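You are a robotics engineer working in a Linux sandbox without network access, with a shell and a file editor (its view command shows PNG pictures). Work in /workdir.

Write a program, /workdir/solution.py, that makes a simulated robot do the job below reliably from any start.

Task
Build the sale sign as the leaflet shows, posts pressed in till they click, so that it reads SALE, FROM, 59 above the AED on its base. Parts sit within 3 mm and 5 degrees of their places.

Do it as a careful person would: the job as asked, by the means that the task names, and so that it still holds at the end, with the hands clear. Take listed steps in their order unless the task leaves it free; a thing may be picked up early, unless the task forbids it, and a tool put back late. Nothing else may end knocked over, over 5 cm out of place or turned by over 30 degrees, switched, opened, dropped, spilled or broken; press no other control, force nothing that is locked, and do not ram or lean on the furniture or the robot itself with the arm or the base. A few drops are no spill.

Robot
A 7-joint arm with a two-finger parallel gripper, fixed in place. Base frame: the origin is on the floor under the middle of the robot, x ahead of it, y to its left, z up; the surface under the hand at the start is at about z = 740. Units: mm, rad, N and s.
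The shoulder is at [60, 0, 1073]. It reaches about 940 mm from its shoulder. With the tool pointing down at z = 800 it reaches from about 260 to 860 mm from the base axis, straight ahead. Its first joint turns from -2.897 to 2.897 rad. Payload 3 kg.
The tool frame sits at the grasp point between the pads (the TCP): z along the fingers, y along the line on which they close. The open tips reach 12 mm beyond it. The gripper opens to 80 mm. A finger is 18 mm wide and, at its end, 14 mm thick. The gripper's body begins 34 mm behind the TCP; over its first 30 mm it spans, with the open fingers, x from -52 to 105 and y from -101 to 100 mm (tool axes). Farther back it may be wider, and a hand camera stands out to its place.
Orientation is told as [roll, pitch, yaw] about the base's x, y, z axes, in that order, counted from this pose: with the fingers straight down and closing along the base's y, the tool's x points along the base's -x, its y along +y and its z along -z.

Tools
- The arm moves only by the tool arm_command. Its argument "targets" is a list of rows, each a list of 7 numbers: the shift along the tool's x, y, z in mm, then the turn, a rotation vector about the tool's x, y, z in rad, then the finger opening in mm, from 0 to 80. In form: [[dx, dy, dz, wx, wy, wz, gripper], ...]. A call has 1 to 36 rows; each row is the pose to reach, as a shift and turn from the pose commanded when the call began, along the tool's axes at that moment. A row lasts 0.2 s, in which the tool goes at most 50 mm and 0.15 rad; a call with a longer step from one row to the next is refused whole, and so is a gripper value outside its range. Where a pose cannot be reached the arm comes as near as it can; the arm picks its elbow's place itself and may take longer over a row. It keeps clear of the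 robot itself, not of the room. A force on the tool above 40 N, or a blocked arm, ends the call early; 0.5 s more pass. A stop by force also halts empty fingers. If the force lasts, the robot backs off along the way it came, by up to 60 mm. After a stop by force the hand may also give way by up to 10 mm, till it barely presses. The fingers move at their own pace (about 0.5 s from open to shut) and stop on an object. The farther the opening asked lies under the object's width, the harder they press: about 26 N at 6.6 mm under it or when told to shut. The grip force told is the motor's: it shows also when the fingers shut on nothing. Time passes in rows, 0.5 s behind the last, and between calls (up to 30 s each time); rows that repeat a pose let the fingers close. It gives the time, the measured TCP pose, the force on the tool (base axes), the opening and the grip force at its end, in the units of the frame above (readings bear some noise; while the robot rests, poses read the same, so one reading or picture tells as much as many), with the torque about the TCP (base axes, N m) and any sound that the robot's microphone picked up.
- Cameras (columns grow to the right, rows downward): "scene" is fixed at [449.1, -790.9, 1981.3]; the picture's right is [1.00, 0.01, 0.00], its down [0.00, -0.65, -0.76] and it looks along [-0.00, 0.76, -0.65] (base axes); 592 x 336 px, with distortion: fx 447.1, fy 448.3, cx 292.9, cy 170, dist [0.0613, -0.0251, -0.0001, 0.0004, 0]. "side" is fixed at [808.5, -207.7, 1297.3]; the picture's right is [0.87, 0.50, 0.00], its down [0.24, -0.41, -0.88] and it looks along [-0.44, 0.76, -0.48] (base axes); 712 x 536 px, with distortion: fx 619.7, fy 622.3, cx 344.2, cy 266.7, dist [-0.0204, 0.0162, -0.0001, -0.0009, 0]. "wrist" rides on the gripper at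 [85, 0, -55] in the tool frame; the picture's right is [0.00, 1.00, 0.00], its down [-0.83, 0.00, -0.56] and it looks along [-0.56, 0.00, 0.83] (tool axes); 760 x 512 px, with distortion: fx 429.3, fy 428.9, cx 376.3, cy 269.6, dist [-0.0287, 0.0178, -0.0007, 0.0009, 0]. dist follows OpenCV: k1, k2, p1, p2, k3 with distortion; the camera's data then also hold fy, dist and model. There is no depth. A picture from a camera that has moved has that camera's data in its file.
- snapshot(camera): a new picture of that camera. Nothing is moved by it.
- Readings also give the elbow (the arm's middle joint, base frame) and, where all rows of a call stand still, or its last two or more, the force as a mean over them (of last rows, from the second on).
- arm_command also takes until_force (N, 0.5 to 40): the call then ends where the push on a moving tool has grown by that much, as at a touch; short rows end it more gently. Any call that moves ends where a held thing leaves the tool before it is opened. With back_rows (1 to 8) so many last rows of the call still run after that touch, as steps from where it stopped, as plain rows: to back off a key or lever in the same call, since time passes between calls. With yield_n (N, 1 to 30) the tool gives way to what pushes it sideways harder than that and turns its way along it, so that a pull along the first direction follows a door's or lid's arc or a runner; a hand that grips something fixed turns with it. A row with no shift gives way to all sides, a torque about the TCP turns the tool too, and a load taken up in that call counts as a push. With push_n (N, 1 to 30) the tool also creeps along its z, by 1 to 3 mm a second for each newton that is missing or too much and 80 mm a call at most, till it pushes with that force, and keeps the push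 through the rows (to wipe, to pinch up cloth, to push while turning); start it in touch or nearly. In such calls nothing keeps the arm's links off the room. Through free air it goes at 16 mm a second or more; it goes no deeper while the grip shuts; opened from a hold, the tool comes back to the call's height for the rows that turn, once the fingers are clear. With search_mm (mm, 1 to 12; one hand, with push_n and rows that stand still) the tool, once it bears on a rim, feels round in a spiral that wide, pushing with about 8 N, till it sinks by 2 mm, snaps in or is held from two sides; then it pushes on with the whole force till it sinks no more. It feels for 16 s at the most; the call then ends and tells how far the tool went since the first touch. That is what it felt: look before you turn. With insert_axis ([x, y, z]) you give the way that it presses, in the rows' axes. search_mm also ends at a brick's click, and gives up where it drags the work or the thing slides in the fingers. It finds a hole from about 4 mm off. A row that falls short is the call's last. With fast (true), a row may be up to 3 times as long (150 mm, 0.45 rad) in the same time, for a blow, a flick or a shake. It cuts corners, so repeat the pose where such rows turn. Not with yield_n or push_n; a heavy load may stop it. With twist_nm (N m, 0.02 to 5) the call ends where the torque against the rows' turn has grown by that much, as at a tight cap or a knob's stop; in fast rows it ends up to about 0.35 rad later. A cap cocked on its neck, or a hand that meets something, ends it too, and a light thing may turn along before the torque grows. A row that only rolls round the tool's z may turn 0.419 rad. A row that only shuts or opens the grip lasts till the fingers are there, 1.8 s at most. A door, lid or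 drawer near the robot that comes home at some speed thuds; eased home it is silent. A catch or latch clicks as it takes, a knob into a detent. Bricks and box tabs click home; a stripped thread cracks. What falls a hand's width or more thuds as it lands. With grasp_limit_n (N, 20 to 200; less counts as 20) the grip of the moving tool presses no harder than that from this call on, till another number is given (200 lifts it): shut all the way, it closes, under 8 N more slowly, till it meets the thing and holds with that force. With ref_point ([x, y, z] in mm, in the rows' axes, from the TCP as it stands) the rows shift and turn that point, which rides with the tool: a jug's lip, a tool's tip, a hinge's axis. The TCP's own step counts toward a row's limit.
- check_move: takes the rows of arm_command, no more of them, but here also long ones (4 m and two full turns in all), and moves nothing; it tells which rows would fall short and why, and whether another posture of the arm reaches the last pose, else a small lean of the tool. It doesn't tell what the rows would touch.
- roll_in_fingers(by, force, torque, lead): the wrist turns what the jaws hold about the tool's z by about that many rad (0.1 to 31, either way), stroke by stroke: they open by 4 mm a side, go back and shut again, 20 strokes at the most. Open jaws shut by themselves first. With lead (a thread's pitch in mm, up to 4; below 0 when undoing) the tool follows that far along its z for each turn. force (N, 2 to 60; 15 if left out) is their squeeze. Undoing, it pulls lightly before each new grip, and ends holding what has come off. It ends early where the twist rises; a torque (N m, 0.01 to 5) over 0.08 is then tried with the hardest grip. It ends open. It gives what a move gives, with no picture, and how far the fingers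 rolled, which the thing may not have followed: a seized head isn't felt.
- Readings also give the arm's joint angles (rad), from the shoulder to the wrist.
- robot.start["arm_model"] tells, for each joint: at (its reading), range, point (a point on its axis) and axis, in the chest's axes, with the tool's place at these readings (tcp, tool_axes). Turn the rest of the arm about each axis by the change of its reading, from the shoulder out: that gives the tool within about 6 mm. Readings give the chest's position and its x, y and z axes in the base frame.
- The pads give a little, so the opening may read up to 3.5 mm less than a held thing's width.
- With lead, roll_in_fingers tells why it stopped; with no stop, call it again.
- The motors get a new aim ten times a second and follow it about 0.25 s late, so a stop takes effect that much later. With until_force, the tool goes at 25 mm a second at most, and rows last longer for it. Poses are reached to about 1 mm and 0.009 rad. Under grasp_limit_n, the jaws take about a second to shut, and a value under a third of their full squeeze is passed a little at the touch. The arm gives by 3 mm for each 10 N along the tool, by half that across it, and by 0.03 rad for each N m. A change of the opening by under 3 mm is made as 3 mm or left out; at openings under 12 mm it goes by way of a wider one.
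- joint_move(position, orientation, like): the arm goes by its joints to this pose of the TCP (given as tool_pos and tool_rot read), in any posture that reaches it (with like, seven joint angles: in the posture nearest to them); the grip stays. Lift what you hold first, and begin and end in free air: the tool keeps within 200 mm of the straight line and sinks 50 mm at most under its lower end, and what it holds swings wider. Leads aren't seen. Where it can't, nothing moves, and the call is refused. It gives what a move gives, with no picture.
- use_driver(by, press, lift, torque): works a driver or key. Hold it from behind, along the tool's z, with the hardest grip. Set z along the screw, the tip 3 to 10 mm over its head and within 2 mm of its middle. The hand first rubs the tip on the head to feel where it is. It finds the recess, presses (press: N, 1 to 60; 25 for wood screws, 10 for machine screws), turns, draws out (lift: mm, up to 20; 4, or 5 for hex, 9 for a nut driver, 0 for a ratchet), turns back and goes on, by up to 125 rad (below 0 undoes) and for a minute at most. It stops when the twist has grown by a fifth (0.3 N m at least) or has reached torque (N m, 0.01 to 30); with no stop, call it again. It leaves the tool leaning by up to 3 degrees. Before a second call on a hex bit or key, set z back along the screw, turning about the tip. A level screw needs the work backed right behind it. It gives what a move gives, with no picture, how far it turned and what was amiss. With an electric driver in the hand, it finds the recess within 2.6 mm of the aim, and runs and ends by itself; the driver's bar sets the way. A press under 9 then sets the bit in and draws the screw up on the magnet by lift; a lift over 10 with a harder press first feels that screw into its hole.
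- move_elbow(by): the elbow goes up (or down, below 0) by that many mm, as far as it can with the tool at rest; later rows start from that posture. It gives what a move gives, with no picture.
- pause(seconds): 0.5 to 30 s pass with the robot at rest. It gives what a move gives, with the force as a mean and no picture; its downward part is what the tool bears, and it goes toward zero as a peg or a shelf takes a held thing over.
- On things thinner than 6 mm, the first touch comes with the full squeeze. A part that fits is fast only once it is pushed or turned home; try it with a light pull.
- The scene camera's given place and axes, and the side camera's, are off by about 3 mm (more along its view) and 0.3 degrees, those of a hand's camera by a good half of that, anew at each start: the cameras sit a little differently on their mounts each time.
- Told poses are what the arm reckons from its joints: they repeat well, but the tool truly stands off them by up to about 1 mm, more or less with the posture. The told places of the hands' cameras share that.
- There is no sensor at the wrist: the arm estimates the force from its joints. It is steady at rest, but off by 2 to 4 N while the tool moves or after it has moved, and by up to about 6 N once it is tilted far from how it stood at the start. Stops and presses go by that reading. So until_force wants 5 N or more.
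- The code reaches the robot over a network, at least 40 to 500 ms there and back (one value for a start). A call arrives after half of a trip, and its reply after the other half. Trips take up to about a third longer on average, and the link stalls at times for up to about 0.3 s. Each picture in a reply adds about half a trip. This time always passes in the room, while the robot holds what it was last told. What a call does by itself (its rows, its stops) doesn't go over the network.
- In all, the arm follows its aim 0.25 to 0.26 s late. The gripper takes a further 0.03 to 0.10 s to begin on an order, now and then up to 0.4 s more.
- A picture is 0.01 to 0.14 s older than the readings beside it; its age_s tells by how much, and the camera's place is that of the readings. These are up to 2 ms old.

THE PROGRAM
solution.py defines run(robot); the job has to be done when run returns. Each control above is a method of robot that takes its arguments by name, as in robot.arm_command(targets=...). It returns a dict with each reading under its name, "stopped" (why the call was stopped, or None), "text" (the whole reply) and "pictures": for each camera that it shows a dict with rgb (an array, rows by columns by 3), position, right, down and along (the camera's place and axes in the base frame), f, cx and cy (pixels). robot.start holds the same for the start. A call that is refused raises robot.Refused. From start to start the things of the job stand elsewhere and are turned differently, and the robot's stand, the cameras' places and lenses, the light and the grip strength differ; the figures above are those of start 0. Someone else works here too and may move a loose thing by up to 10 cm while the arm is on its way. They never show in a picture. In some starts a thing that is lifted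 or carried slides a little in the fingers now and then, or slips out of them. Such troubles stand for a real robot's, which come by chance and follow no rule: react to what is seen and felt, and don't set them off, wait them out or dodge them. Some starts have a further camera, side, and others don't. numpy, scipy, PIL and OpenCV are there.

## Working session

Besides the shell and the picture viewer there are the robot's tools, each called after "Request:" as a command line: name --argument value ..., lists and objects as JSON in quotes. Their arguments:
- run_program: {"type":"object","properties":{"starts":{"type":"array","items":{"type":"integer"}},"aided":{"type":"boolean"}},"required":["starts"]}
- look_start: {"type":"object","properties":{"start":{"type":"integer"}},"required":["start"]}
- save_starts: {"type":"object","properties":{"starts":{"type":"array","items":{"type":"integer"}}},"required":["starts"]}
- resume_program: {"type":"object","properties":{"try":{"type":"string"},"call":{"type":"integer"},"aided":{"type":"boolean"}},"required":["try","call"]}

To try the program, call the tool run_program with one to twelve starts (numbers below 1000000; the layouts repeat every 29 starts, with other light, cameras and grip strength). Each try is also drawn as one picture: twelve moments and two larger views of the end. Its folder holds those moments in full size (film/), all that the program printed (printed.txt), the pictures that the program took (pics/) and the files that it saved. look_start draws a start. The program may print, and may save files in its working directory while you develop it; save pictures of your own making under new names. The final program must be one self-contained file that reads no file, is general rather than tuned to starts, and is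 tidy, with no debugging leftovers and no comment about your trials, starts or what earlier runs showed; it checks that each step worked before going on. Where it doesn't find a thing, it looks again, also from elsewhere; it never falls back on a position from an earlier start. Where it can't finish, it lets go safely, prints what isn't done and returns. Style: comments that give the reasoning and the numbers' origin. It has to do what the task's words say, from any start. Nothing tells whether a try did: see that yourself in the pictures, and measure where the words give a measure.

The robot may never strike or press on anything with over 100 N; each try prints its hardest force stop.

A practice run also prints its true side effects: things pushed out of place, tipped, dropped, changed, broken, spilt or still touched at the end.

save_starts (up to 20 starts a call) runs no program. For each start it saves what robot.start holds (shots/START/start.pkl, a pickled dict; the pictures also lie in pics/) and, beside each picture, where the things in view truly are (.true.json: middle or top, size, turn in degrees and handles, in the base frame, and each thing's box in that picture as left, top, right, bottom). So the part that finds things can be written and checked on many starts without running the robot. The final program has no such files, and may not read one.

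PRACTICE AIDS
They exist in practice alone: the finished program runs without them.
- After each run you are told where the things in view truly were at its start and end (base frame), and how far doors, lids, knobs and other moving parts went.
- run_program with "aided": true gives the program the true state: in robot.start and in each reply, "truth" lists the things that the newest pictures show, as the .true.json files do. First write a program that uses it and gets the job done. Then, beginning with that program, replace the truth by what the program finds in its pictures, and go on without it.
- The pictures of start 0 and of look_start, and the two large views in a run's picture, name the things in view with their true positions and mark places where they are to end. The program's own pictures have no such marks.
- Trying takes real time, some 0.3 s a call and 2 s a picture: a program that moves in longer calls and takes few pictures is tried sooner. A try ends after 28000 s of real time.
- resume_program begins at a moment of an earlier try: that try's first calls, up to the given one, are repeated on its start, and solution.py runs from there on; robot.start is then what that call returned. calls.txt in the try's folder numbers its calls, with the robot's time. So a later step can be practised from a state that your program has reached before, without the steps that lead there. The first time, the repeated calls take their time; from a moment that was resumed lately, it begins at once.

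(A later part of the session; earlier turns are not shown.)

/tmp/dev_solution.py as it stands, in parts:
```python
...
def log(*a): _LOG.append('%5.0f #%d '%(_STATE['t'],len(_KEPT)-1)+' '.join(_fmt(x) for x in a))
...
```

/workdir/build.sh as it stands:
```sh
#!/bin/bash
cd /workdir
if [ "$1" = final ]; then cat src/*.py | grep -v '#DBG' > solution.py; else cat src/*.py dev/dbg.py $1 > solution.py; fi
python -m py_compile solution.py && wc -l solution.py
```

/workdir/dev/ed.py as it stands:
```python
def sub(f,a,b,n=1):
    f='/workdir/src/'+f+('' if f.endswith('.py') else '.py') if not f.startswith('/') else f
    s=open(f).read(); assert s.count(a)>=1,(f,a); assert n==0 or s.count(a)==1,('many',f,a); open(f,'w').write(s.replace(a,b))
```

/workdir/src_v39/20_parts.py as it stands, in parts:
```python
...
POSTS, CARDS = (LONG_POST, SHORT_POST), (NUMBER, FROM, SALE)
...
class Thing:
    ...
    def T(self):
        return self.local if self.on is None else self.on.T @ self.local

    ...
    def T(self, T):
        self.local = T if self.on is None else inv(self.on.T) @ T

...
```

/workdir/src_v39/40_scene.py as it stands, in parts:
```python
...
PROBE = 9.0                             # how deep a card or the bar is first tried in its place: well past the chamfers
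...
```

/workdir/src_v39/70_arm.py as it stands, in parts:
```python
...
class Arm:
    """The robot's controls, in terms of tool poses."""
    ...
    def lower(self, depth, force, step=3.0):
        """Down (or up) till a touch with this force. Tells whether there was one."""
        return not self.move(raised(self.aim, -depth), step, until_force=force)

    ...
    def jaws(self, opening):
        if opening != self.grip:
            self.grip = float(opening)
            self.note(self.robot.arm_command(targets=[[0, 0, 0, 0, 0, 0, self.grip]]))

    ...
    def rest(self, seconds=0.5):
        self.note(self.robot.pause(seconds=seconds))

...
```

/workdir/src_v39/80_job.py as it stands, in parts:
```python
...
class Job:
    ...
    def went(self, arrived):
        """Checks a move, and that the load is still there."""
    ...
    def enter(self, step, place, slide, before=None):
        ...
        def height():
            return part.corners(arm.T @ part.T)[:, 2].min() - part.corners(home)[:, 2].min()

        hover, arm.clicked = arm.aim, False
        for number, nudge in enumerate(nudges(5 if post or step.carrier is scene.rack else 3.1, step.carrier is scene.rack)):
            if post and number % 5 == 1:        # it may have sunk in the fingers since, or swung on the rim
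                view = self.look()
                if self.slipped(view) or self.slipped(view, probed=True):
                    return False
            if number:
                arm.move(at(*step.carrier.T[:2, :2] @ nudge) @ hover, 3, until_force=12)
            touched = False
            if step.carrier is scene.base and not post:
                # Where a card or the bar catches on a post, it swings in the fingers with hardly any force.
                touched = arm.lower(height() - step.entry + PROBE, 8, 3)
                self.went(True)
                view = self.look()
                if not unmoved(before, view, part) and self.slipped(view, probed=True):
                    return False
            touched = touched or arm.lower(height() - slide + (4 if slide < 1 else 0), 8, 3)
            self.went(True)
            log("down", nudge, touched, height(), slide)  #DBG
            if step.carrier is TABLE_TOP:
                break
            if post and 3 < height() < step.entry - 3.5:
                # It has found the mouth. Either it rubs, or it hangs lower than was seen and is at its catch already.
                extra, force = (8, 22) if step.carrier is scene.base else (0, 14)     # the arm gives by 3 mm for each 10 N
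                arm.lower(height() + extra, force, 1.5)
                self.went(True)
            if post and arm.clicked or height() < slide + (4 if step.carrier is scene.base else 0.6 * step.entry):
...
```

```bash
cd /workdir; sed -n '/== 5/,/== FROM/p' runs/040_start104/log.txt | cut -c1-170; echo; grep -E "==|slide|way|TROUBLE" runs/040_start111/log.txt | cut -c1-90 | head -70; cat dev/dbg.py
```

```text
  202 #29 == 5
  202 #29 plan base 1.38 [-4.00 0.00 93.0] [0.00 0.00 -1.00] [-41.0 0.00 34.0] [0.00 0.00 -1.00]
  204 #29 way 2 (1061 931) [1.17 0.93 -0.09 1.13 0.08 1.08 1.73]
  214 #30 check card rack 0.87 [0.09 0.87 0.00 0.00 0.00 -0.73]
  214 #30 check 5 0.75 [0.29 -0.21 -0.04 1.90 -0.00 -1.32]
  219 #31 grasp off [-1.54 1.06 0.00 -3.90 0.45 2.77] 2.80
  222 #32 held (0.81 0.70) [0.28 -0.65 -12.4]
  222 #32 load 0.81 [0.44 -0.26 -0.23 0.00 3.26 0.00] 0.86
  222 #32 way 2 (1001 1224) [0.85 0.09 -0.01 1.95 0.00 1.10 -0.64]
  229 #33 held (0.77 0.79) [0.55 -0.37 4.14]
  229 #33 load 0.77 [0.46 -0.26 -0.26 0.00 4.49 0.00] 1.00
  236 #34 held (0.78 0.74) [0.12 0.14 7.46]
  236 #34 load 0.78 [0.45 -0.26 -0.24 0.00 4.78 0.00] 1.00
  236 #34 check base 0.80 [0.39 0.02 0.00 0.00 0.00 0.34]
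  236 #34 off [-1.63 0.60 8.44 0.42 2.65 -0.99]
  238 #35 check base 0.80 [-0.28 -0.05 0.00 0.00 0.00 -0.23]
  238 #35 off [-0.17 0.15 2.79 0.39 3.15 -0.72]
  241 #36 unmoved 0.98
  251 #36 down [0.00 0.00] False 71.78 72.00
  255 #36 way 2 (1075 1115) [0.70 0.58 -0.02 1.11 0.12 1.56 -2.37]
  260 #37 check base 0.76 [0.23 0.74 0.00 0.00 0.00 -0.14]
  260 #37 seated 5 (0.96 -2)
  260 #37 == 9
  260 #37 plan base 6.44 [-4.00 0.00 93.0] [-0.30 0.00 -0.96] [41.0 0.00 34.0] [-0.03 -0.29 -0.96]
  260 #37 way 2 (1115 931) [1.24 1.16 0.05 0.76 0.26 1.14 -1.33]
  266 #38 check card rack 0.89 [-0.10 -0.53 0.00 0.00 0.00 2.27]
  266 #38 check 9 0.78 [0.23 -0.73 0.03 -5.13 0.01 1.05]
  272 #39 grasp off [-1.74 -0.77 0.42 -3.20 3.44 1.02] 2.80
  274 #40 held (0.81 0.81) [0.36 -0.14 -0.38]
  274 #40 load 0.81 [0.36 -0.26 -0.13 0.00 -0.21 -0.00] 0.47
  274 #40 way 2 (1002 1174) [0.32 0.70 0.96 1.29 -0.63 1.72 -3.37]
  282 #41 held (0.86 0.70) [0.32 1.01 21.1]
  282 #41 load 0.86 [1.39 -0.26 -0.38 0.00 7.74 -0.00] 2.20
  288 #42 held (0.74 0.65) [0.70 0.51 16.5]
  288 #42 load 0.74 [1.34 -0.26 -0.37 0.00 7.97 -0.00] 2.17
  288 #42 check base 0.74 [0.32 -0.53 0.00 0.00 0.00 0.22]
  288 #42 off [1.92 1.48 8.02 -2.44 -8.68 2.56]
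  290 #43 check base 0.73 [-0.43 0.00 0.00 0.00 0.00 -0.64]
  290 #43 off [0.57 1.04 2.69 5.56 -3.72 -5.38]
  292 #44 check base 0.80 [0.16 0.09 0.00 0.00 0.00 0.15]
  292 #44 off [-0.60 -0.59 2.11 1.51 4.04 3.40]
  294 #45 check base 0.74 [-0.10 -0.15 0.00 0.00 0.00 0.60]
  294 #45 off [0.28 -0.18 0.02 -6.71 -0.16 2.46]
  296 #46 unmoved 0.98
  305 #46 down [0.00 0.00] False 80.28 80.00
  309 #46 way 2 (1074 1115) [0.70 0.58 -0.02 1.11 0.12 1.56 -2.37]
  314 #47 check base 0.72 [0.12 0.36 0.00 0.00 0.00 1.66]
  314 #47 seated 9 (0.95 -2)
  314 #47 == FROM

    2 #0 way 2 (1125 1290) [1.44 -0.38 -0.07 1.91 -0.03 1.55 0.02]
    6 #1 way 2 (1289 1290) [1.04 -0.38 -0.07 1.91 -0.03 1.55 0.02]
    9 #2 way 2 (1289 1290) [0.64 -0.38 -0.07 1.91 -0.03 1.55 0.02]
   13 #3 way 2 (1290 1290) [0.24 -0.38 -0.07 1.91 -0.03 1.55 0.02]
   17 #4 way 2 (1289 1290) [-0.16 -0.38 -0.07 1.91 -0.03 1.55 0.02]
   20 #5 way 2 (1290 966) [1.20 0.50 -0.34 1.68 0.30 0.97 1.78]
   42 #6 way 2 (966 966) [0.94 0.41 -0.05 1.77 0.06 1.06 0.33]
   48 #7 way 2 (966 966) [0.86 0.44 0.00 1.73 -0.11 1.00 -1.18]
   53 #8 way 2 (965 966) [0.85 0.51 0.03 1.65 -0.06 0.89 -2.76]
   58 #9 way 2 (966 1001) [1.44 0.40 -0.03 1.74 -0.25 0.86 1.09]
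   69 #10 slide top bar [36.0 -90.0 0.00] 0 [0.12 0.21 -0.97]
   76 #10 way 2 (1000 813) [0.81 1.02 -0.02 1.23 0.13 0.65 -0.34]
   89 #10 way 2 (845 1127) [0.69 0.48 -0.01 1.22 0.00 1.58 -0.00]
   95 #11 slide top bar [0.00 -18.0 0.00] 44 [0.00 0.00 -1.00]
   99 #11 way 2 (1127 845) [0.87 1.06 -0.28 1.16 0.30 0.96 -1.82]
  114 #12 way 2 (835 1177) [0.67 0.45 -0.01 1.28 0.00 1.56 -0.00]
  122 #13 == first long post
  125 #13 way 2 (1126 1051) [0.56 0.40 -0.05 1.70 0.02 1.04 0.66]
  138 #16 way 2 (1158 1036) [0.80 0.35 -0.03 1.82 0.01 0.97 -1.34]
  159 #19 == short post
  159 #19 way 2 (1036 1001) [0.55 0.27 0.03 1.90 -0.01 0.97 0.75]
  177 #22 way 2 (1064 1216) [1.20 0.58 -0.35 1.76 0.25 0.84 1.78]
  209 #25 == second long post
  209 #25 way 2 (992 1101) [0.51 0.56 -0.06 1.45 0.03 1.13 0.61]
  226 #28 way 2 (1059 1136) [0.95 0.53 0.06 1.54 -0.03 1.07 -1.08]
  250 #31 == 5
  252 #31 way 2 (1061 1081) [1.75 1.05 -0.91 1.33 0.84 1.17 1.86]
  276 #34 way 2 (1151 1174) [0.84 0.30 -0.02 1.66 0.01 1.18 -1.29]
  310 #38 way 2 (1073 1143) [0.87 0.41 0.01 1.35 -0.06 1.24 -2.78]
  315 #39 == 9
  315 #39 slide card rack [-42.0 -56.0 0.00] 38 [0.00 0.00 -1.00]
  318 #39 way 2 (1143 975) [0.63 0.95 0.93 1.55 -0.84 1.08 -3.41]
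  339 #40 way 2 (849 1127) [1.32 0.19 0.00 1.65 -0.00 1.45 0.00]
  352 #41 way 2 (1128 931) [1.28 1.00 0.09 1.01 -0.08 1.14 -0.69]
  364 #44 way 2 (1026 1224) [1.48 0.49 -0.68 1.49 0.32 1.27 1.81]
  398 #48 way 2 (1074 1143) [0.87 0.41 0.01 1.35 -0.06 1.24 -2.78]
  408 #49 == FROM
  408 #49 way 2 (1143 875) [1.34 0.50 0.05 1.91 -0.06 0.72 -0.62]
  424 #52 way 2 (890 1213) [1.20 0.42 -0.36 1.68 0.17 1.08 1.83]
  452 #56 way 2 (1014 1143) [0.87 0.41 0.01 1.35 -0.06 1.24 -2.78]
  461 #57 == SALE
  461 #57 way 2 (1143 925) [1.19 0.49 0.06 1.92 -0.07 0.72 -0.75]
  478 #60 way 2 (1001 1223) [1.50 0.55 -0.67 1.54 0.36 1.17 1.80]
  508 #64 way 2 (1023 1143) [0.87 0.41 0.01 1.35 -0.06 1.24 -2.78]
  517 #65 == top bar
  520 #65 way 2 (1142 845) [0.04 1.33 0.97 1.08 -0.88 1.17 -1.49]
  534 #68 way 2 (814 1259) [0.78 0.33 0.00 1.80 0.17 0.98 -1.41]
  564 #73 way 2 (1059 1143) [0.87 0.41 0.01 1.35 -0.06 1.24 -2.78]
  570 #74 slide card rack [28.8 38.8 0.00] 38 [0.00 0.00 -1.00]
  572 #74 way 2 (1143 1025) [0.57 0.76 0.91 1.85 -0.76 0.92 -3.35]
  596 #75 way 2 (849 1127) [1.29 0.36 -0.01 1.42 0.00 1.52 -0.00]
  604 #76 way 2 (1126 1143) [0.87 0.41 0.01 1.36 -0.06 1.24 -2.78]
import pickle as _pk, time as _time
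np.set_printoptions(precision=2, suppress=True, linewidth=200)
_LOG=[]; _KEPT=[]; _STATE={'t':0,'truth':None}
def _fmt(a):
    if isinstance(a,(float,np.floating)): return '%.2f'%a
    if isinstance(a,np.ndarray): return '['+' '.join('%.1f'%x if abs(x)>=10 else '%.2f'%x for x in a.ravel())+']'
    if isinstance(a,(list,tuple)): return '('+' '.join(_fmt(x) for x in a)+')'
    return str(a)
def log(*a): _LOG.append('%5.0f #%d '%(_STATE['t'],len(_KEPT)-1)+' '.join(_fmt(x) for x in a))
def odd(r):
    _STATE['t']=r['time_s']
    extra=[l for l in r['text'].split('\n') if l.split(':')[0] not in ('time_s','tool_pos','tool_rot','contact_force','torque','opening','finger_force','joint angles','elbow','chest position','chest axes','mean force','stops so far') and not l.startswith('joints allow') and 'changed by as much' not in l and l.strip()]
    if extra: log('  !!',extra)
    leg=_STATE.pop('leg',None)
    if leg and r['stopped']: log('  LEG',leg[0],leg[1],np.array(r['joint angles']))
def _picture(self):
    r=self.robot.snapshot(camera='wrist'); _STATE['truth']=r.get('truth'); return r['pictures']['wrist']
Arm.picture=_picture
def keep(job,view):
    p=dict(view.lens); p['rgb']=cv2.imencode('.png',p['rgb'])[1]
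    S=job.scene; every=[S.base,S.holder,S.rack,S.bar]+S.parts
    _KEPT.append(dict(pic=p,opening=view.opening,mount=view.mount,q=job.arm.q,T=job.arm.T,truth=_STATE['truth'],t=_STATE['t'],prints=[t.print for t in every] if any(t.lost for t in every) else None,room=S.room.local,flags=[(t.lost,t.read) for t in every],leaflet=S.leaflet and (S.leaflet.shape.boxes,S.leaflet.T),
        state=[(t.name,None if t.on is None else every.index(t.on),t.local,t.held) for t in every]))
def compare(job):
    T=_STATE['truth']
    if not T: return
    for t in (T if isinstance(T,list) else T['things']):
        for n,th in (('sign base',job.scene.base),('post holder',job.scene.holder),('card rack',job.scene.rack),('black top bar',job.scene.bar)):
            if t['name']==n and not th.held and th.local is not None: log('truth',n,th.T[:2,3]-t['centre'][:2],np.degrees(wrap(yaw_of(th.T)-np.radians(t['yaw']))))
def finish():
    import resource; log('rss',resource.getrusage(resource.RUSAGE_SELF).ru_maxrss//1000)
    open('log.txt','w').write('\n'.join(_LOG)+'\n'); _pk.dump(_KEPT,open('kept.pkl','wb'))
_NAMES={'first long post':'long post','second long post':'long post','short post':'short post','5':'five','9':'nine','FROM':'red word','SALE':'white word','top bar':'top bar'}
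def true_of(part):
    T=[t for t in (_STATE['truth'] or []) if _NAMES.get(part.name,'?') in t['name']]
    if part.local is not None: T=sorted(T,key=lambda t:norm(t['centre']-carry(part.T,part.shape.middle)))[:1]
    return [(np.array(t['centre']),t['tilt']) for t in T]
_PLAN={'drop':0.0,'slide':0.0,'only':None}; _HAD=set()
def mishap(job,when,way=None):
    part,arm=job.load,job.arm
    if part is None or (part.name,when) in _HAD: return
    _HAD.add((part.name,when))
    if _PLAN['only'] and part.name not in _PLAN['only']: return
    rng=np.random.default_rng(int(abs(job.scene.base.T[0,3])*1000)+len(_HAD))
    if when=='lift' and rng.random()<_PLAN['slide']:
        s=rng.uniform(5,14 if part.shape in CARDS else 11 if part.shape is BAR else 23); th=rng.normal()*0.02
        arm.jaws(arm.opening+5); arm.move(raised(arm.aim,s)@twist([0,0,0,0,th,0])); arm.jaws(0); log('FORCED SLIDE',s,th*1e3)
    if when=='carry' and rng.random()<_PLAN.get(part.name,_PLAN['drop']):
        f=rng.uniform(0.15,0.9); K=job.kinematics; q=way[0]+f*(way[1]-way[0]); T=K.forward(q)[0]; arm.jump(T,q)
        d=unit(K.forward(q+0.05*(way[1]-way[0]))[0][:3,3]-T[:3,3])*rng.uniform(3,12); d=inv(T)[:3,:3]@d
        rows=[[*(d*(i+1)).tolist(),0,0,0,0 if i<1 else arm.opening+8] for i in range(4)]
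        arm.aim=arm.aim@twist(rows[-1][:6]); arm.note(arm.robot.arm_command(targets=rows)); arm.grip=1.; arm.jaws(0); log('FORCED DROP',f,arm.T[:3,3]); job.went(True)
```

```bash
cd /workdir; python - <<'EOF'
import json,glob,numpy as np
for f in sorted(glob.glob('runs/039_start104/pics/*_wrist.json')):
    n=int(f.split('/')[-1][:3])
    if 185<n<425:
        j=json.load(open(f)); print(n,np.round(j['position'],1),np.round(j['along'],3),np.round(j['right'],3))
print(j.keys())
EOF
```

```text
187 [341.5 733.1 868.4] [-0.614  0.484 -0.624] [-0.614 -0.789 -0.008]
190 [342.  733.6 903.1] [-0.614  0.484 -0.624] [-0.613 -0.79  -0.008]
195 [ 444.8  587.2 1200.9] [-0.077 -0.778 -0.623] [ 0.995 -0.1    0.002]
197 [ 462.5  611.  1100.6] [-0.072 -0.779 -0.623] [ 0.996 -0.093  0.001]
199 [ 464.5  610.4 1092.9] [-0.078 -0.781 -0.62 ] [ 0.995 -0.101  0.002]
201 [ 464.   609.8 1085.9] [-0.078 -0.778 -0.623] [ 0.995 -0.101  0.   ]
206 [ 466.   609.9 1085.7] [-0.078 -0.779 -0.622] [ 0.995 -0.101  0.001]
210 [ 463.3  609.5 1086.3] [-0.074 -0.775 -0.627] [ 0.996 -0.092 -0.003]
214 [ 462.6  610.2 1085.5] [-0.079 -0.78  -0.621] [ 0.995 -0.101  0.001]
219 [ 463.1  610.5 1085.8] [-0.08  -0.779 -0.622] [ 0.995 -0.102 -0.001]
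223 [ 464.5  612.2 1085.8] [-0.076 -0.784 -0.616] [ 0.996 -0.094 -0.004]
227 [ 465.7  611.6 1086.8] [-0.08  -0.777 -0.624] [ 0.995 -0.104  0.002]
231 [ 463.9  608.5 1078.6] [-0.073 -0.771 -0.633] [ 0.995 -0.096  0.001]
237 [ 462.5  609.4 1076.5] [-0.072 -0.777 -0.626] [ 0.995 -0.095  0.004]
243 [ 461.   611.7 1086.9] [-0.076 -0.778 -0.624] [ 0.995 -0.097  0.001]
247 [ 463.4  612.  1083. ] [-0.079 -0.784 -0.615] [ 0.995 -0.1    0.   ]
251 [ 465.5  612.4 1086.7] [-0.079 -0.78  -0.621] [ 0.995 -0.099 -0.002]
255 [ 467.   611.5 1087.6] [-0.075 -0.771 -0.632] [ 0.995 -0.099  0.003]
260 [ 466.1  608.5 1087. ] [-0.078 -0.778 -0.623] [ 0.995 -0.1   -0.   ]
264 [ 463.8  607.8 1076.4] [-0.079 -0.778 -0.623] [ 0.995 -0.1   -0.001]
270 [ 460.9  608.7 1087.2] [-0.078 -0.776 -0.626] [ 0.995 -0.099 -0.001]
274 [ 461.8  612.3 1087.2] [-0.078 -0.776 -0.626] [ 0.995 -0.099 -0.001]
278 [ 464.4  612.6 1075.2] [-0.076 -0.786 -0.614] [ 0.995 -0.099  0.003]
284 [ 466.6  613.1 1087.6] [-0.071 -0.774 -0.629] [ 0.995 -0.1    0.01 ]
289 [ 454.2  598.6 1151. ] [-0.077 -0.777 -0.624] [ 0.995 -0.1    0.002]
291 [ 463.1  610.3 1101.2] [-0.077 -0.777 -0.624] [ 0.995 -0.1    0.002]
293 [ 463.7  611.6 1092.5] [-0.07  -0.778 -0.625] [ 0.996 -0.092  0.002]
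295 [ 463.4  611.7 1076.9] [-0.071 -0.778 -0.624] [ 0.996 -0.092  0.002]
301 [ 464.9  611.4 1075.6] [-0.076 -0.777 -0.625] [ 0.996 -0.091 -0.007]
306 [ 463.1  611.3 1077.3] [-0.07  -0.774 -0.629] [ 0.996 -0.092  0.001]
312 [ 463.2  612.5 1076.3] [-0.074 -0.779 -0.622] [ 0.996 -0.092 -0.003]
317 [ 461.6  613.9 1088.4] [-0.071 -0.773 -0.63 ] [ 0.996 -0.089 -0.003]
321 [ 463.   613.2 1076.2] [-0.069 -0.779 -0.623] [ 0.996 -0.089  0.   ]
327 [ 464.5  612.9 1077.1] [-0.073 -0.775 -0.627] [ 0.996 -0.091 -0.003]
332 [ 464.2  609.8 1078.8] [-0.069 -0.77  -0.634] [ 0.996 -0.089 -0.001]
337 [ 462.5  610.3 1076.9] [-0.074 -0.777 -0.625] [ 0.995 -0.096  0.002]
343 [ 460.1  613.6 1088.3] [-0.073 -0.777 -0.625] [ 0.995 -0.095  0.001]
347 [ 462.7  612.8 1076.3] [-0.071 -0.779 -0.623] [ 0.996 -0.089 -0.002]
352 [ 464.5  614.  1076.9] [-0.07  -0.777 -0.626] [ 0.996 -0.088 -0.002]
358 [ 467.   612.  1089.6] [-0.078 -0.768 -0.636] [ 0.995 -0.096 -0.005]
362 [ 466.1  609.9 1088.4] [-0.067 -0.778 -0.624] [ 0.996 -0.087  0.002]
366 [ 462.4  608.  1076.9] [-0.067 -0.779 -0.624] [ 0.996 -0.087  0.003]
371 [ 462.8  610.1 1076.8] [-0.078 -0.775 -0.627] [ 0.995 -0.097 -0.005]
377 [ 459.9  614.2 1088.6] [-0.069 -0.778 -0.625] [ 0.996 -0.086 -0.003]
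381 [ 464.   614.5 1076.8] [-0.075 -0.778 -0.623] [ 0.996 -0.095 -0.002]
386 [ 466.   613.8 1077.5] [-0.078 -0.774 -0.629] [ 0.996 -0.094 -0.008]
394 [ 337.2  716.9 1046.6] [-0.618  0.478 -0.624] [-0.611 -0.792 -0.001]
396 [341.6 733.4 897.5] [-0.618  0.478 -0.624] [-0.611 -0.792 -0.001]
398 [342.2 734.5 889.3] [-0.618  0.478 -0.624] [-0.611 -0.792 -0.001]
405 [339.5 734.9 908.1] [-0.617  0.479 -0.624] [-0.611 -0.791 -0.003]
408 [336.2 737.4 868.2] [-0.617  0.48  -0.624] [-0.612 -0.791 -0.003]
412 [336.8 738.5 902.3] [-0.622  0.477 -0.621] [-0.611 -0.791  0.004]
416 [ 444.   584.4 1200.9] [-0.076 -0.776 -0.626] [ 0.995 -0.098  0.001]
418 [ 461.9  608.6 1100.9] [-0.072 -0.776 -0.626] [ 0.996 -0.093  0.001]
420 [ 464.4  607.7 1092.2] [-0.08  -0.782 -0.618] [ 0.995 -0.098 -0.004]
422 [ 463.9  607.5 1075.8] [-0.08  -0.782 -0.619] [ 0.995 -0.099 -0.004]
dict_keys(['position', 'right', 'down', 'along', 'f', 'cx', 'cy', 'fy', 'dist', 'model', 'age_s'])
```

```bash
cd /workdir; sed -n 176,204p runs/039_start104/calls.txt | tr '\n' '|'; cat > solution.py <<'EOF'
import numpy as np
def run(robot):
    s=robot.start
    print(s['text'][:900])
    for c in ('wrist','scene','side'):
        try:
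            r=robot.snapshot(camera=c)
            if c=='wrist':
                for t in r.get('truth',[]): print(t['name'],t['centre'],t['yaw'],t.get('tilt'))
        except Exception as e: print(e)
EOF
```

```text
176 326.6 s snapshot|177 328.1 s arm_command|178 329.2 s arm_command|179 331.1 s arm_command|180 331.6 s snapshot|181 333.1 s arm_command|182 334.2 s arm_command|183 336.2 s arm_command|184 336.6 s snapshot|185 338.0 s arm_command|186 339.1 s arm_command|187 341.0 s arm_command|188 341.4 s snapshot|189 343.0 s arm_command|190 344.1 s arm_command|191 346.1 s arm_command|192 346.5 s snapshot|193 348.0 s arm_command|194 349.4 s arm_command|195 351.5 s arm_command|196 351.9 s snapshot|197 356.2 s arm_command|198 359.6 s arm_command|199 360.7 s arm_command|200 362.9 s arm_command|201 363.3 s snapshot|202 370.9 s arm_command|203 376.1 s arm_command|204 377.2 s arm_command|
```

Request:
resume_program --try "runs/039_start104" --call 202 --aided true

```text
start 104: the program ran to its end; ended at 373 s after 3 calls; force stops 0; side effects: sign nine is still touched; picture: runs/041_start104/film.png
truly, at the start (base frame, mm): sign base middle [453.0, 475.0, 757.0], turned 85.0 degrees; number nine card middle [271.0, 791.0, 798.0], turned -37.0 degrees; number five card middle [406.0, 687.0, 798.0], turned -37.0 degrees; red word strip middle [271.0, 634.0, 768.0], turned -37.0 degrees; white word strip middle [307.0, 681.0, 773.0], turned -37.0 degrees; black top bar middle [409.0, 208.0, 748.0], turned 83.0 degrees; long post middle [731.0, 409.0, 862.0], turned -23.0 degrees; short post middle [676.0, 433.0, 809.0], turned -23.0 degrees; long post middle [786.0, 385.0, 862.0], turned -23.0 degrees
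truly, at the end (base frame, mm): sign base middle [452.0, 475.0, 757.0], turned 85.0 degrees; number nine card middle [456.0, 516.0, 917.0], turned 84.0 degrees; number five card middle [448.0, 434.0, 824.0], turned 84.0 degrees; red word strip middle [270.0, 633.0, 768.0], turned -38.0 degrees; white word strip middle [307.0, 680.0, 773.0], turned -38.0 degrees; black top bar middle [409.0, 208.0, 748.0], turned 83.0 degrees; long post middle [445.0, 393.0, 868.0], turned -95.0 degrees; short post middle [452.0, 475.0, 814.0], turned -96.0 degrees; long post middle [460.0, 556.0, 868.0], turned -95.0 degrees; number three card middle [339.0, 738.0, 798.0], turned -38.0 degrees; card rack middle [300.0, 688.0, 751.0], turned -38.0 degrees; sale sign leaflet middle [734.0, 684.0, 873.0], turned -47.0 degrees; post holder middle [731.0, 409.0, 754.0], turned -23.0 degrees
time_s: 370.9
tool_pos: [454.8, 511.5, 960.3]
tool_rot: [0.0, -0.297, -1.67]
contact_force: [0.9, -3.8, 0.2]
torque: [0.26, 0.11, -0.08]
opening: 2.8
finger_force: 31.4
joint angles: [0.314, 0.756, 0.869, 1.487, -0.658, 1.473, -3.318]
elbow: [283.1, 139.0, 1266.0]
joints allow a turn about the tool's z of: [5.76, -0.349]
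chest position: [-0.1, -0.1, 1073.1]
chest axes: [[1.0, 0.0, 0.0], [0.0, 1.0, 0.0001], [0.0, -0.0001, 1.0]]
stopped in row 32: the force on the tool changed by as much as was asked; the commanded pose now lies on the row's line, as far along as the tool got
sign base [452.0, 475.0, 757.0] 85.0 0
number nine card [456.0, 515.0, 917.0] 84.0 1
number five card [448.0, 434.0, 824.0] 84.0 0
red word strip [270.0, 633.0, 768.0] -38.0 0
white word strip [307.0, 680.0, 773.0] -38.0 0
black top bar [409.0, 208.0, 748.0] 83.0 0
long post [445.0, 393.0, 868.0] -95.0 0
short post [452.0, 475.0, 814.0] -96.0 0
long post [460.0, 556.0, 868.0] -95.0 0
number three card [339.0, 738.0, 798.0] -38.0 0
card rack [300.0, 688.0, 751.0] -38.0 0
sale sign leaflet [734.0, 684.0, 873.0] -47.0 0
post holder [731.0, 409.0, 754.0] -23.0 0
```

```bash
cd /workdir; ./build.sh; cat >> solution.py <<'EOF'
def run(robot):
    arm=Arm(robot); arm.grip=0.0
    goal=arm.T[2,3]-13
    for i in range(3):
        t=arm.lower(arm.aim[2,3]-goal,8,3); print(t,arm.T[:3,3],arm.force)
        if not t: break
    arm.jaws(23); arm.rest(1)
    for t in robot.snapshot(camera='wrist')['truth']:
        if 'nine' in t['name']: print(t['centre'],t['tilt'])
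EOF
```

```text
2365 solution.py
```

Request:
resume_program --try "runs/039_start104" --call 202 --aided true

```text
start 104: the program ran to its end; ended at 377 s after 4 calls; force stops 0; side effects: none; picture: runs/042_start104/film.png
truly, at the start (base frame, mm): sign base middle [453.0, 475.0, 757.0], turned 85.0 degrees; number nine card middle [271.0, 791.0, 798.0], turned -37.0 degrees; number five card middle [406.0, 687.0, 798.0], turned -37.0 degrees; red word strip middle [271.0, 634.0, 768.0], turned -37.0 degrees; white word strip middle [307.0, 681.0, 773.0], turned -37.0 degrees; black top bar middle [409.0, 208.0, 748.0], turned 83.0 degrees; long post middle [731.0, 409.0, 862.0], turned -23.0 degrees; short post middle [676.0, 433.0, 809.0], turned -23.0 degrees; long post middle [786.0, 385.0, 862.0], turned -23.0 degrees
truly, at the end (base frame, mm): sign base middle [452.0, 475.0, 757.0], turned 85.0 degrees; number nine card middle [456.0, 516.0, 824.0], turned 84.0 degrees; number five card middle [448.0, 434.0, 824.0], turned 84.0 degrees; red word strip middle [270.0, 633.0, 768.0], turned -38.0 degrees; white word strip middle [307.0, 680.0, 773.0], turned -38.0 degrees; black top bar middle [409.0, 208.0, 748.0], turned 83.0 degrees; long post middle [445.0, 393.0, 868.0], turned -95.0 degrees; short post middle [452.0, 475.0, 814.0], turned -96.0 degrees; long post middle [460.0, 556.0, 868.0], turned -95.0 degrees; number three card middle [339.0, 738.0, 798.0], turned -38.0 degrees; card rack middle [300.0, 688.0, 751.0], turned -38.0 degrees; sale sign leaflet middle [734.0, 684.0, 873.0], turned -47.0 degrees; post holder middle [731.0, 409.0, 754.0], turned -23.0 degrees
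False [454.7 511.5 949.5] [ 0.2 -4.3  4.5]
[456.0, 516.0, 824.0] 0
```

```bash
cd /workdir/dev; cat > e.py <<'EOF'
from ed import sub
sub('80_job','''            touched = touched or arm.lower(height() - slide + (4 if slide < 1 else 0), 8, 3)
            self.went(True)
''','''            # A card that runs in its grooves may rub hard enough to stop the hand; it then only has to go on.
            for _ in range(3 if step.carrier is scene.base and part.shape in CARDS else 1):
                stopped = caught or arm.lower(height() - slide + (4 if slide < 1 else 0), 8, 3)
                self.went(True)
                if not stopped or height() < slide + 4:
                    break
''')
sub('80_job','''            touched = False
            if step.carrier is scene.base and not post:''','''            caught = False
            if step.carrier is scene.base and not post:''')
sub('80_job','''                touched = arm.lower(height() - step.entry + PROBE, 8, 3)''','''                caught = arm.lower(height() - step.entry + PROBE, 8, 3)''')
sub('80_job','''log("down", nudge, touched, height(), slide)''','''log("down", nudge, stopped, height(), slide)''')
EOF
python e.py; cd ..; ./build.sh; sed -n '/def enter/,/def press/p' src/80_job.py
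```

```text
2369 solution.py
    def enter(self, step, place, slide, before=None):
        """Lowers the load from above its entry till `slide` short of its place, feeling about where it
        does not go in at once, and lets go. Tells whether it went in. `before` is the last picture of it."""
        arm, part, scene = self.arm, step.part, self.scene
        home, post = step.carrier.T @ place, part.shape in POSTS

        def height():
            return part.corners(arm.T @ part.T)[:, 2].min() - part.corners(home)[:, 2].min()

        hover, arm.clicked = arm.aim, False
        for number, nudge in enumerate(nudges(5 if post or step.carrier is scene.rack else 3.1, step.carrier is scene.rack)):
            if post and number % 5 == 1:        # it may have sunk in the fingers since, or swung on the rim
                view = self.look()
                if self.slipped(view) or self.slipped(view, probed=True):
                    return False
            if number:
                arm.move(at(*step.carrier.T[:2, :2] @ nudge) @ hover, 3, until_force=12)
            caught = False
            if step.carrier is scene.base and not post:
                # Where a card or the bar catches on a post, it swings in the fingers with hardly any force.
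                caught = arm.lower(height() - step.entry + PROBE, 8, 3)
                self.went(True)
                view = self.look()
                if not unmoved(before, view, part) and self.slipped(view, probed=True):
                    return False
            # A card that runs in its grooves may rub hard enough to stop the hand; it then only has to go on.
            for _ in range(3 if step.carrier is scene.base and part.shape in CARDS else 1):
                stopped = caught or arm.lower(height() - slide + (4 if slide < 1 else 0), 8, 3)
                self.went(True)
                if not stopped or height() < slide + 4:
                    break
            log("down", nudge, stopped, height(), slide)  #DBG
            if step.carrier is TABLE_TOP:
                break
            if post and 3 < height() < step.entry - 3.5:
                # It has found the mouth. Either it rubs, or it hangs lower than was seen and is at its catch already.
                extra, force = (8, 22) if step.carrier is scene.base else (0, 14)     # the arm gives by 3 mm for each 10 N
                arm.lower(height() + extra, force, 1.5)
                self.went(True)
            if post and arm.clicked or height() < slide + (4 if step.carrier is scene.base else 0.6 * step.entry):
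                break
            hover = raised(hover, max(arm.T[2, 3] + 3 - hover[2, 3], 0))
            self.went(not arm.lower(arm.aim[2, 3] - hover[2, 3], 30, 5))
        else:
            return False
        if post and step.carrier is scene.base:
            if not self.press():
                return False
            self.done.append(part)
        arm.jaws(step.opening(inv(self.gripped)))
        # In the sign, or back where it came from, it is as expected; elsewhere it has to be looked at.
        if step.carrier is scene.base or (step.carrier is not TABLE_TOP and not step.grips):
            self.unload(step.carrier, place)
        else:
            self.unload(None, home)
        return True

    def press(self):
```

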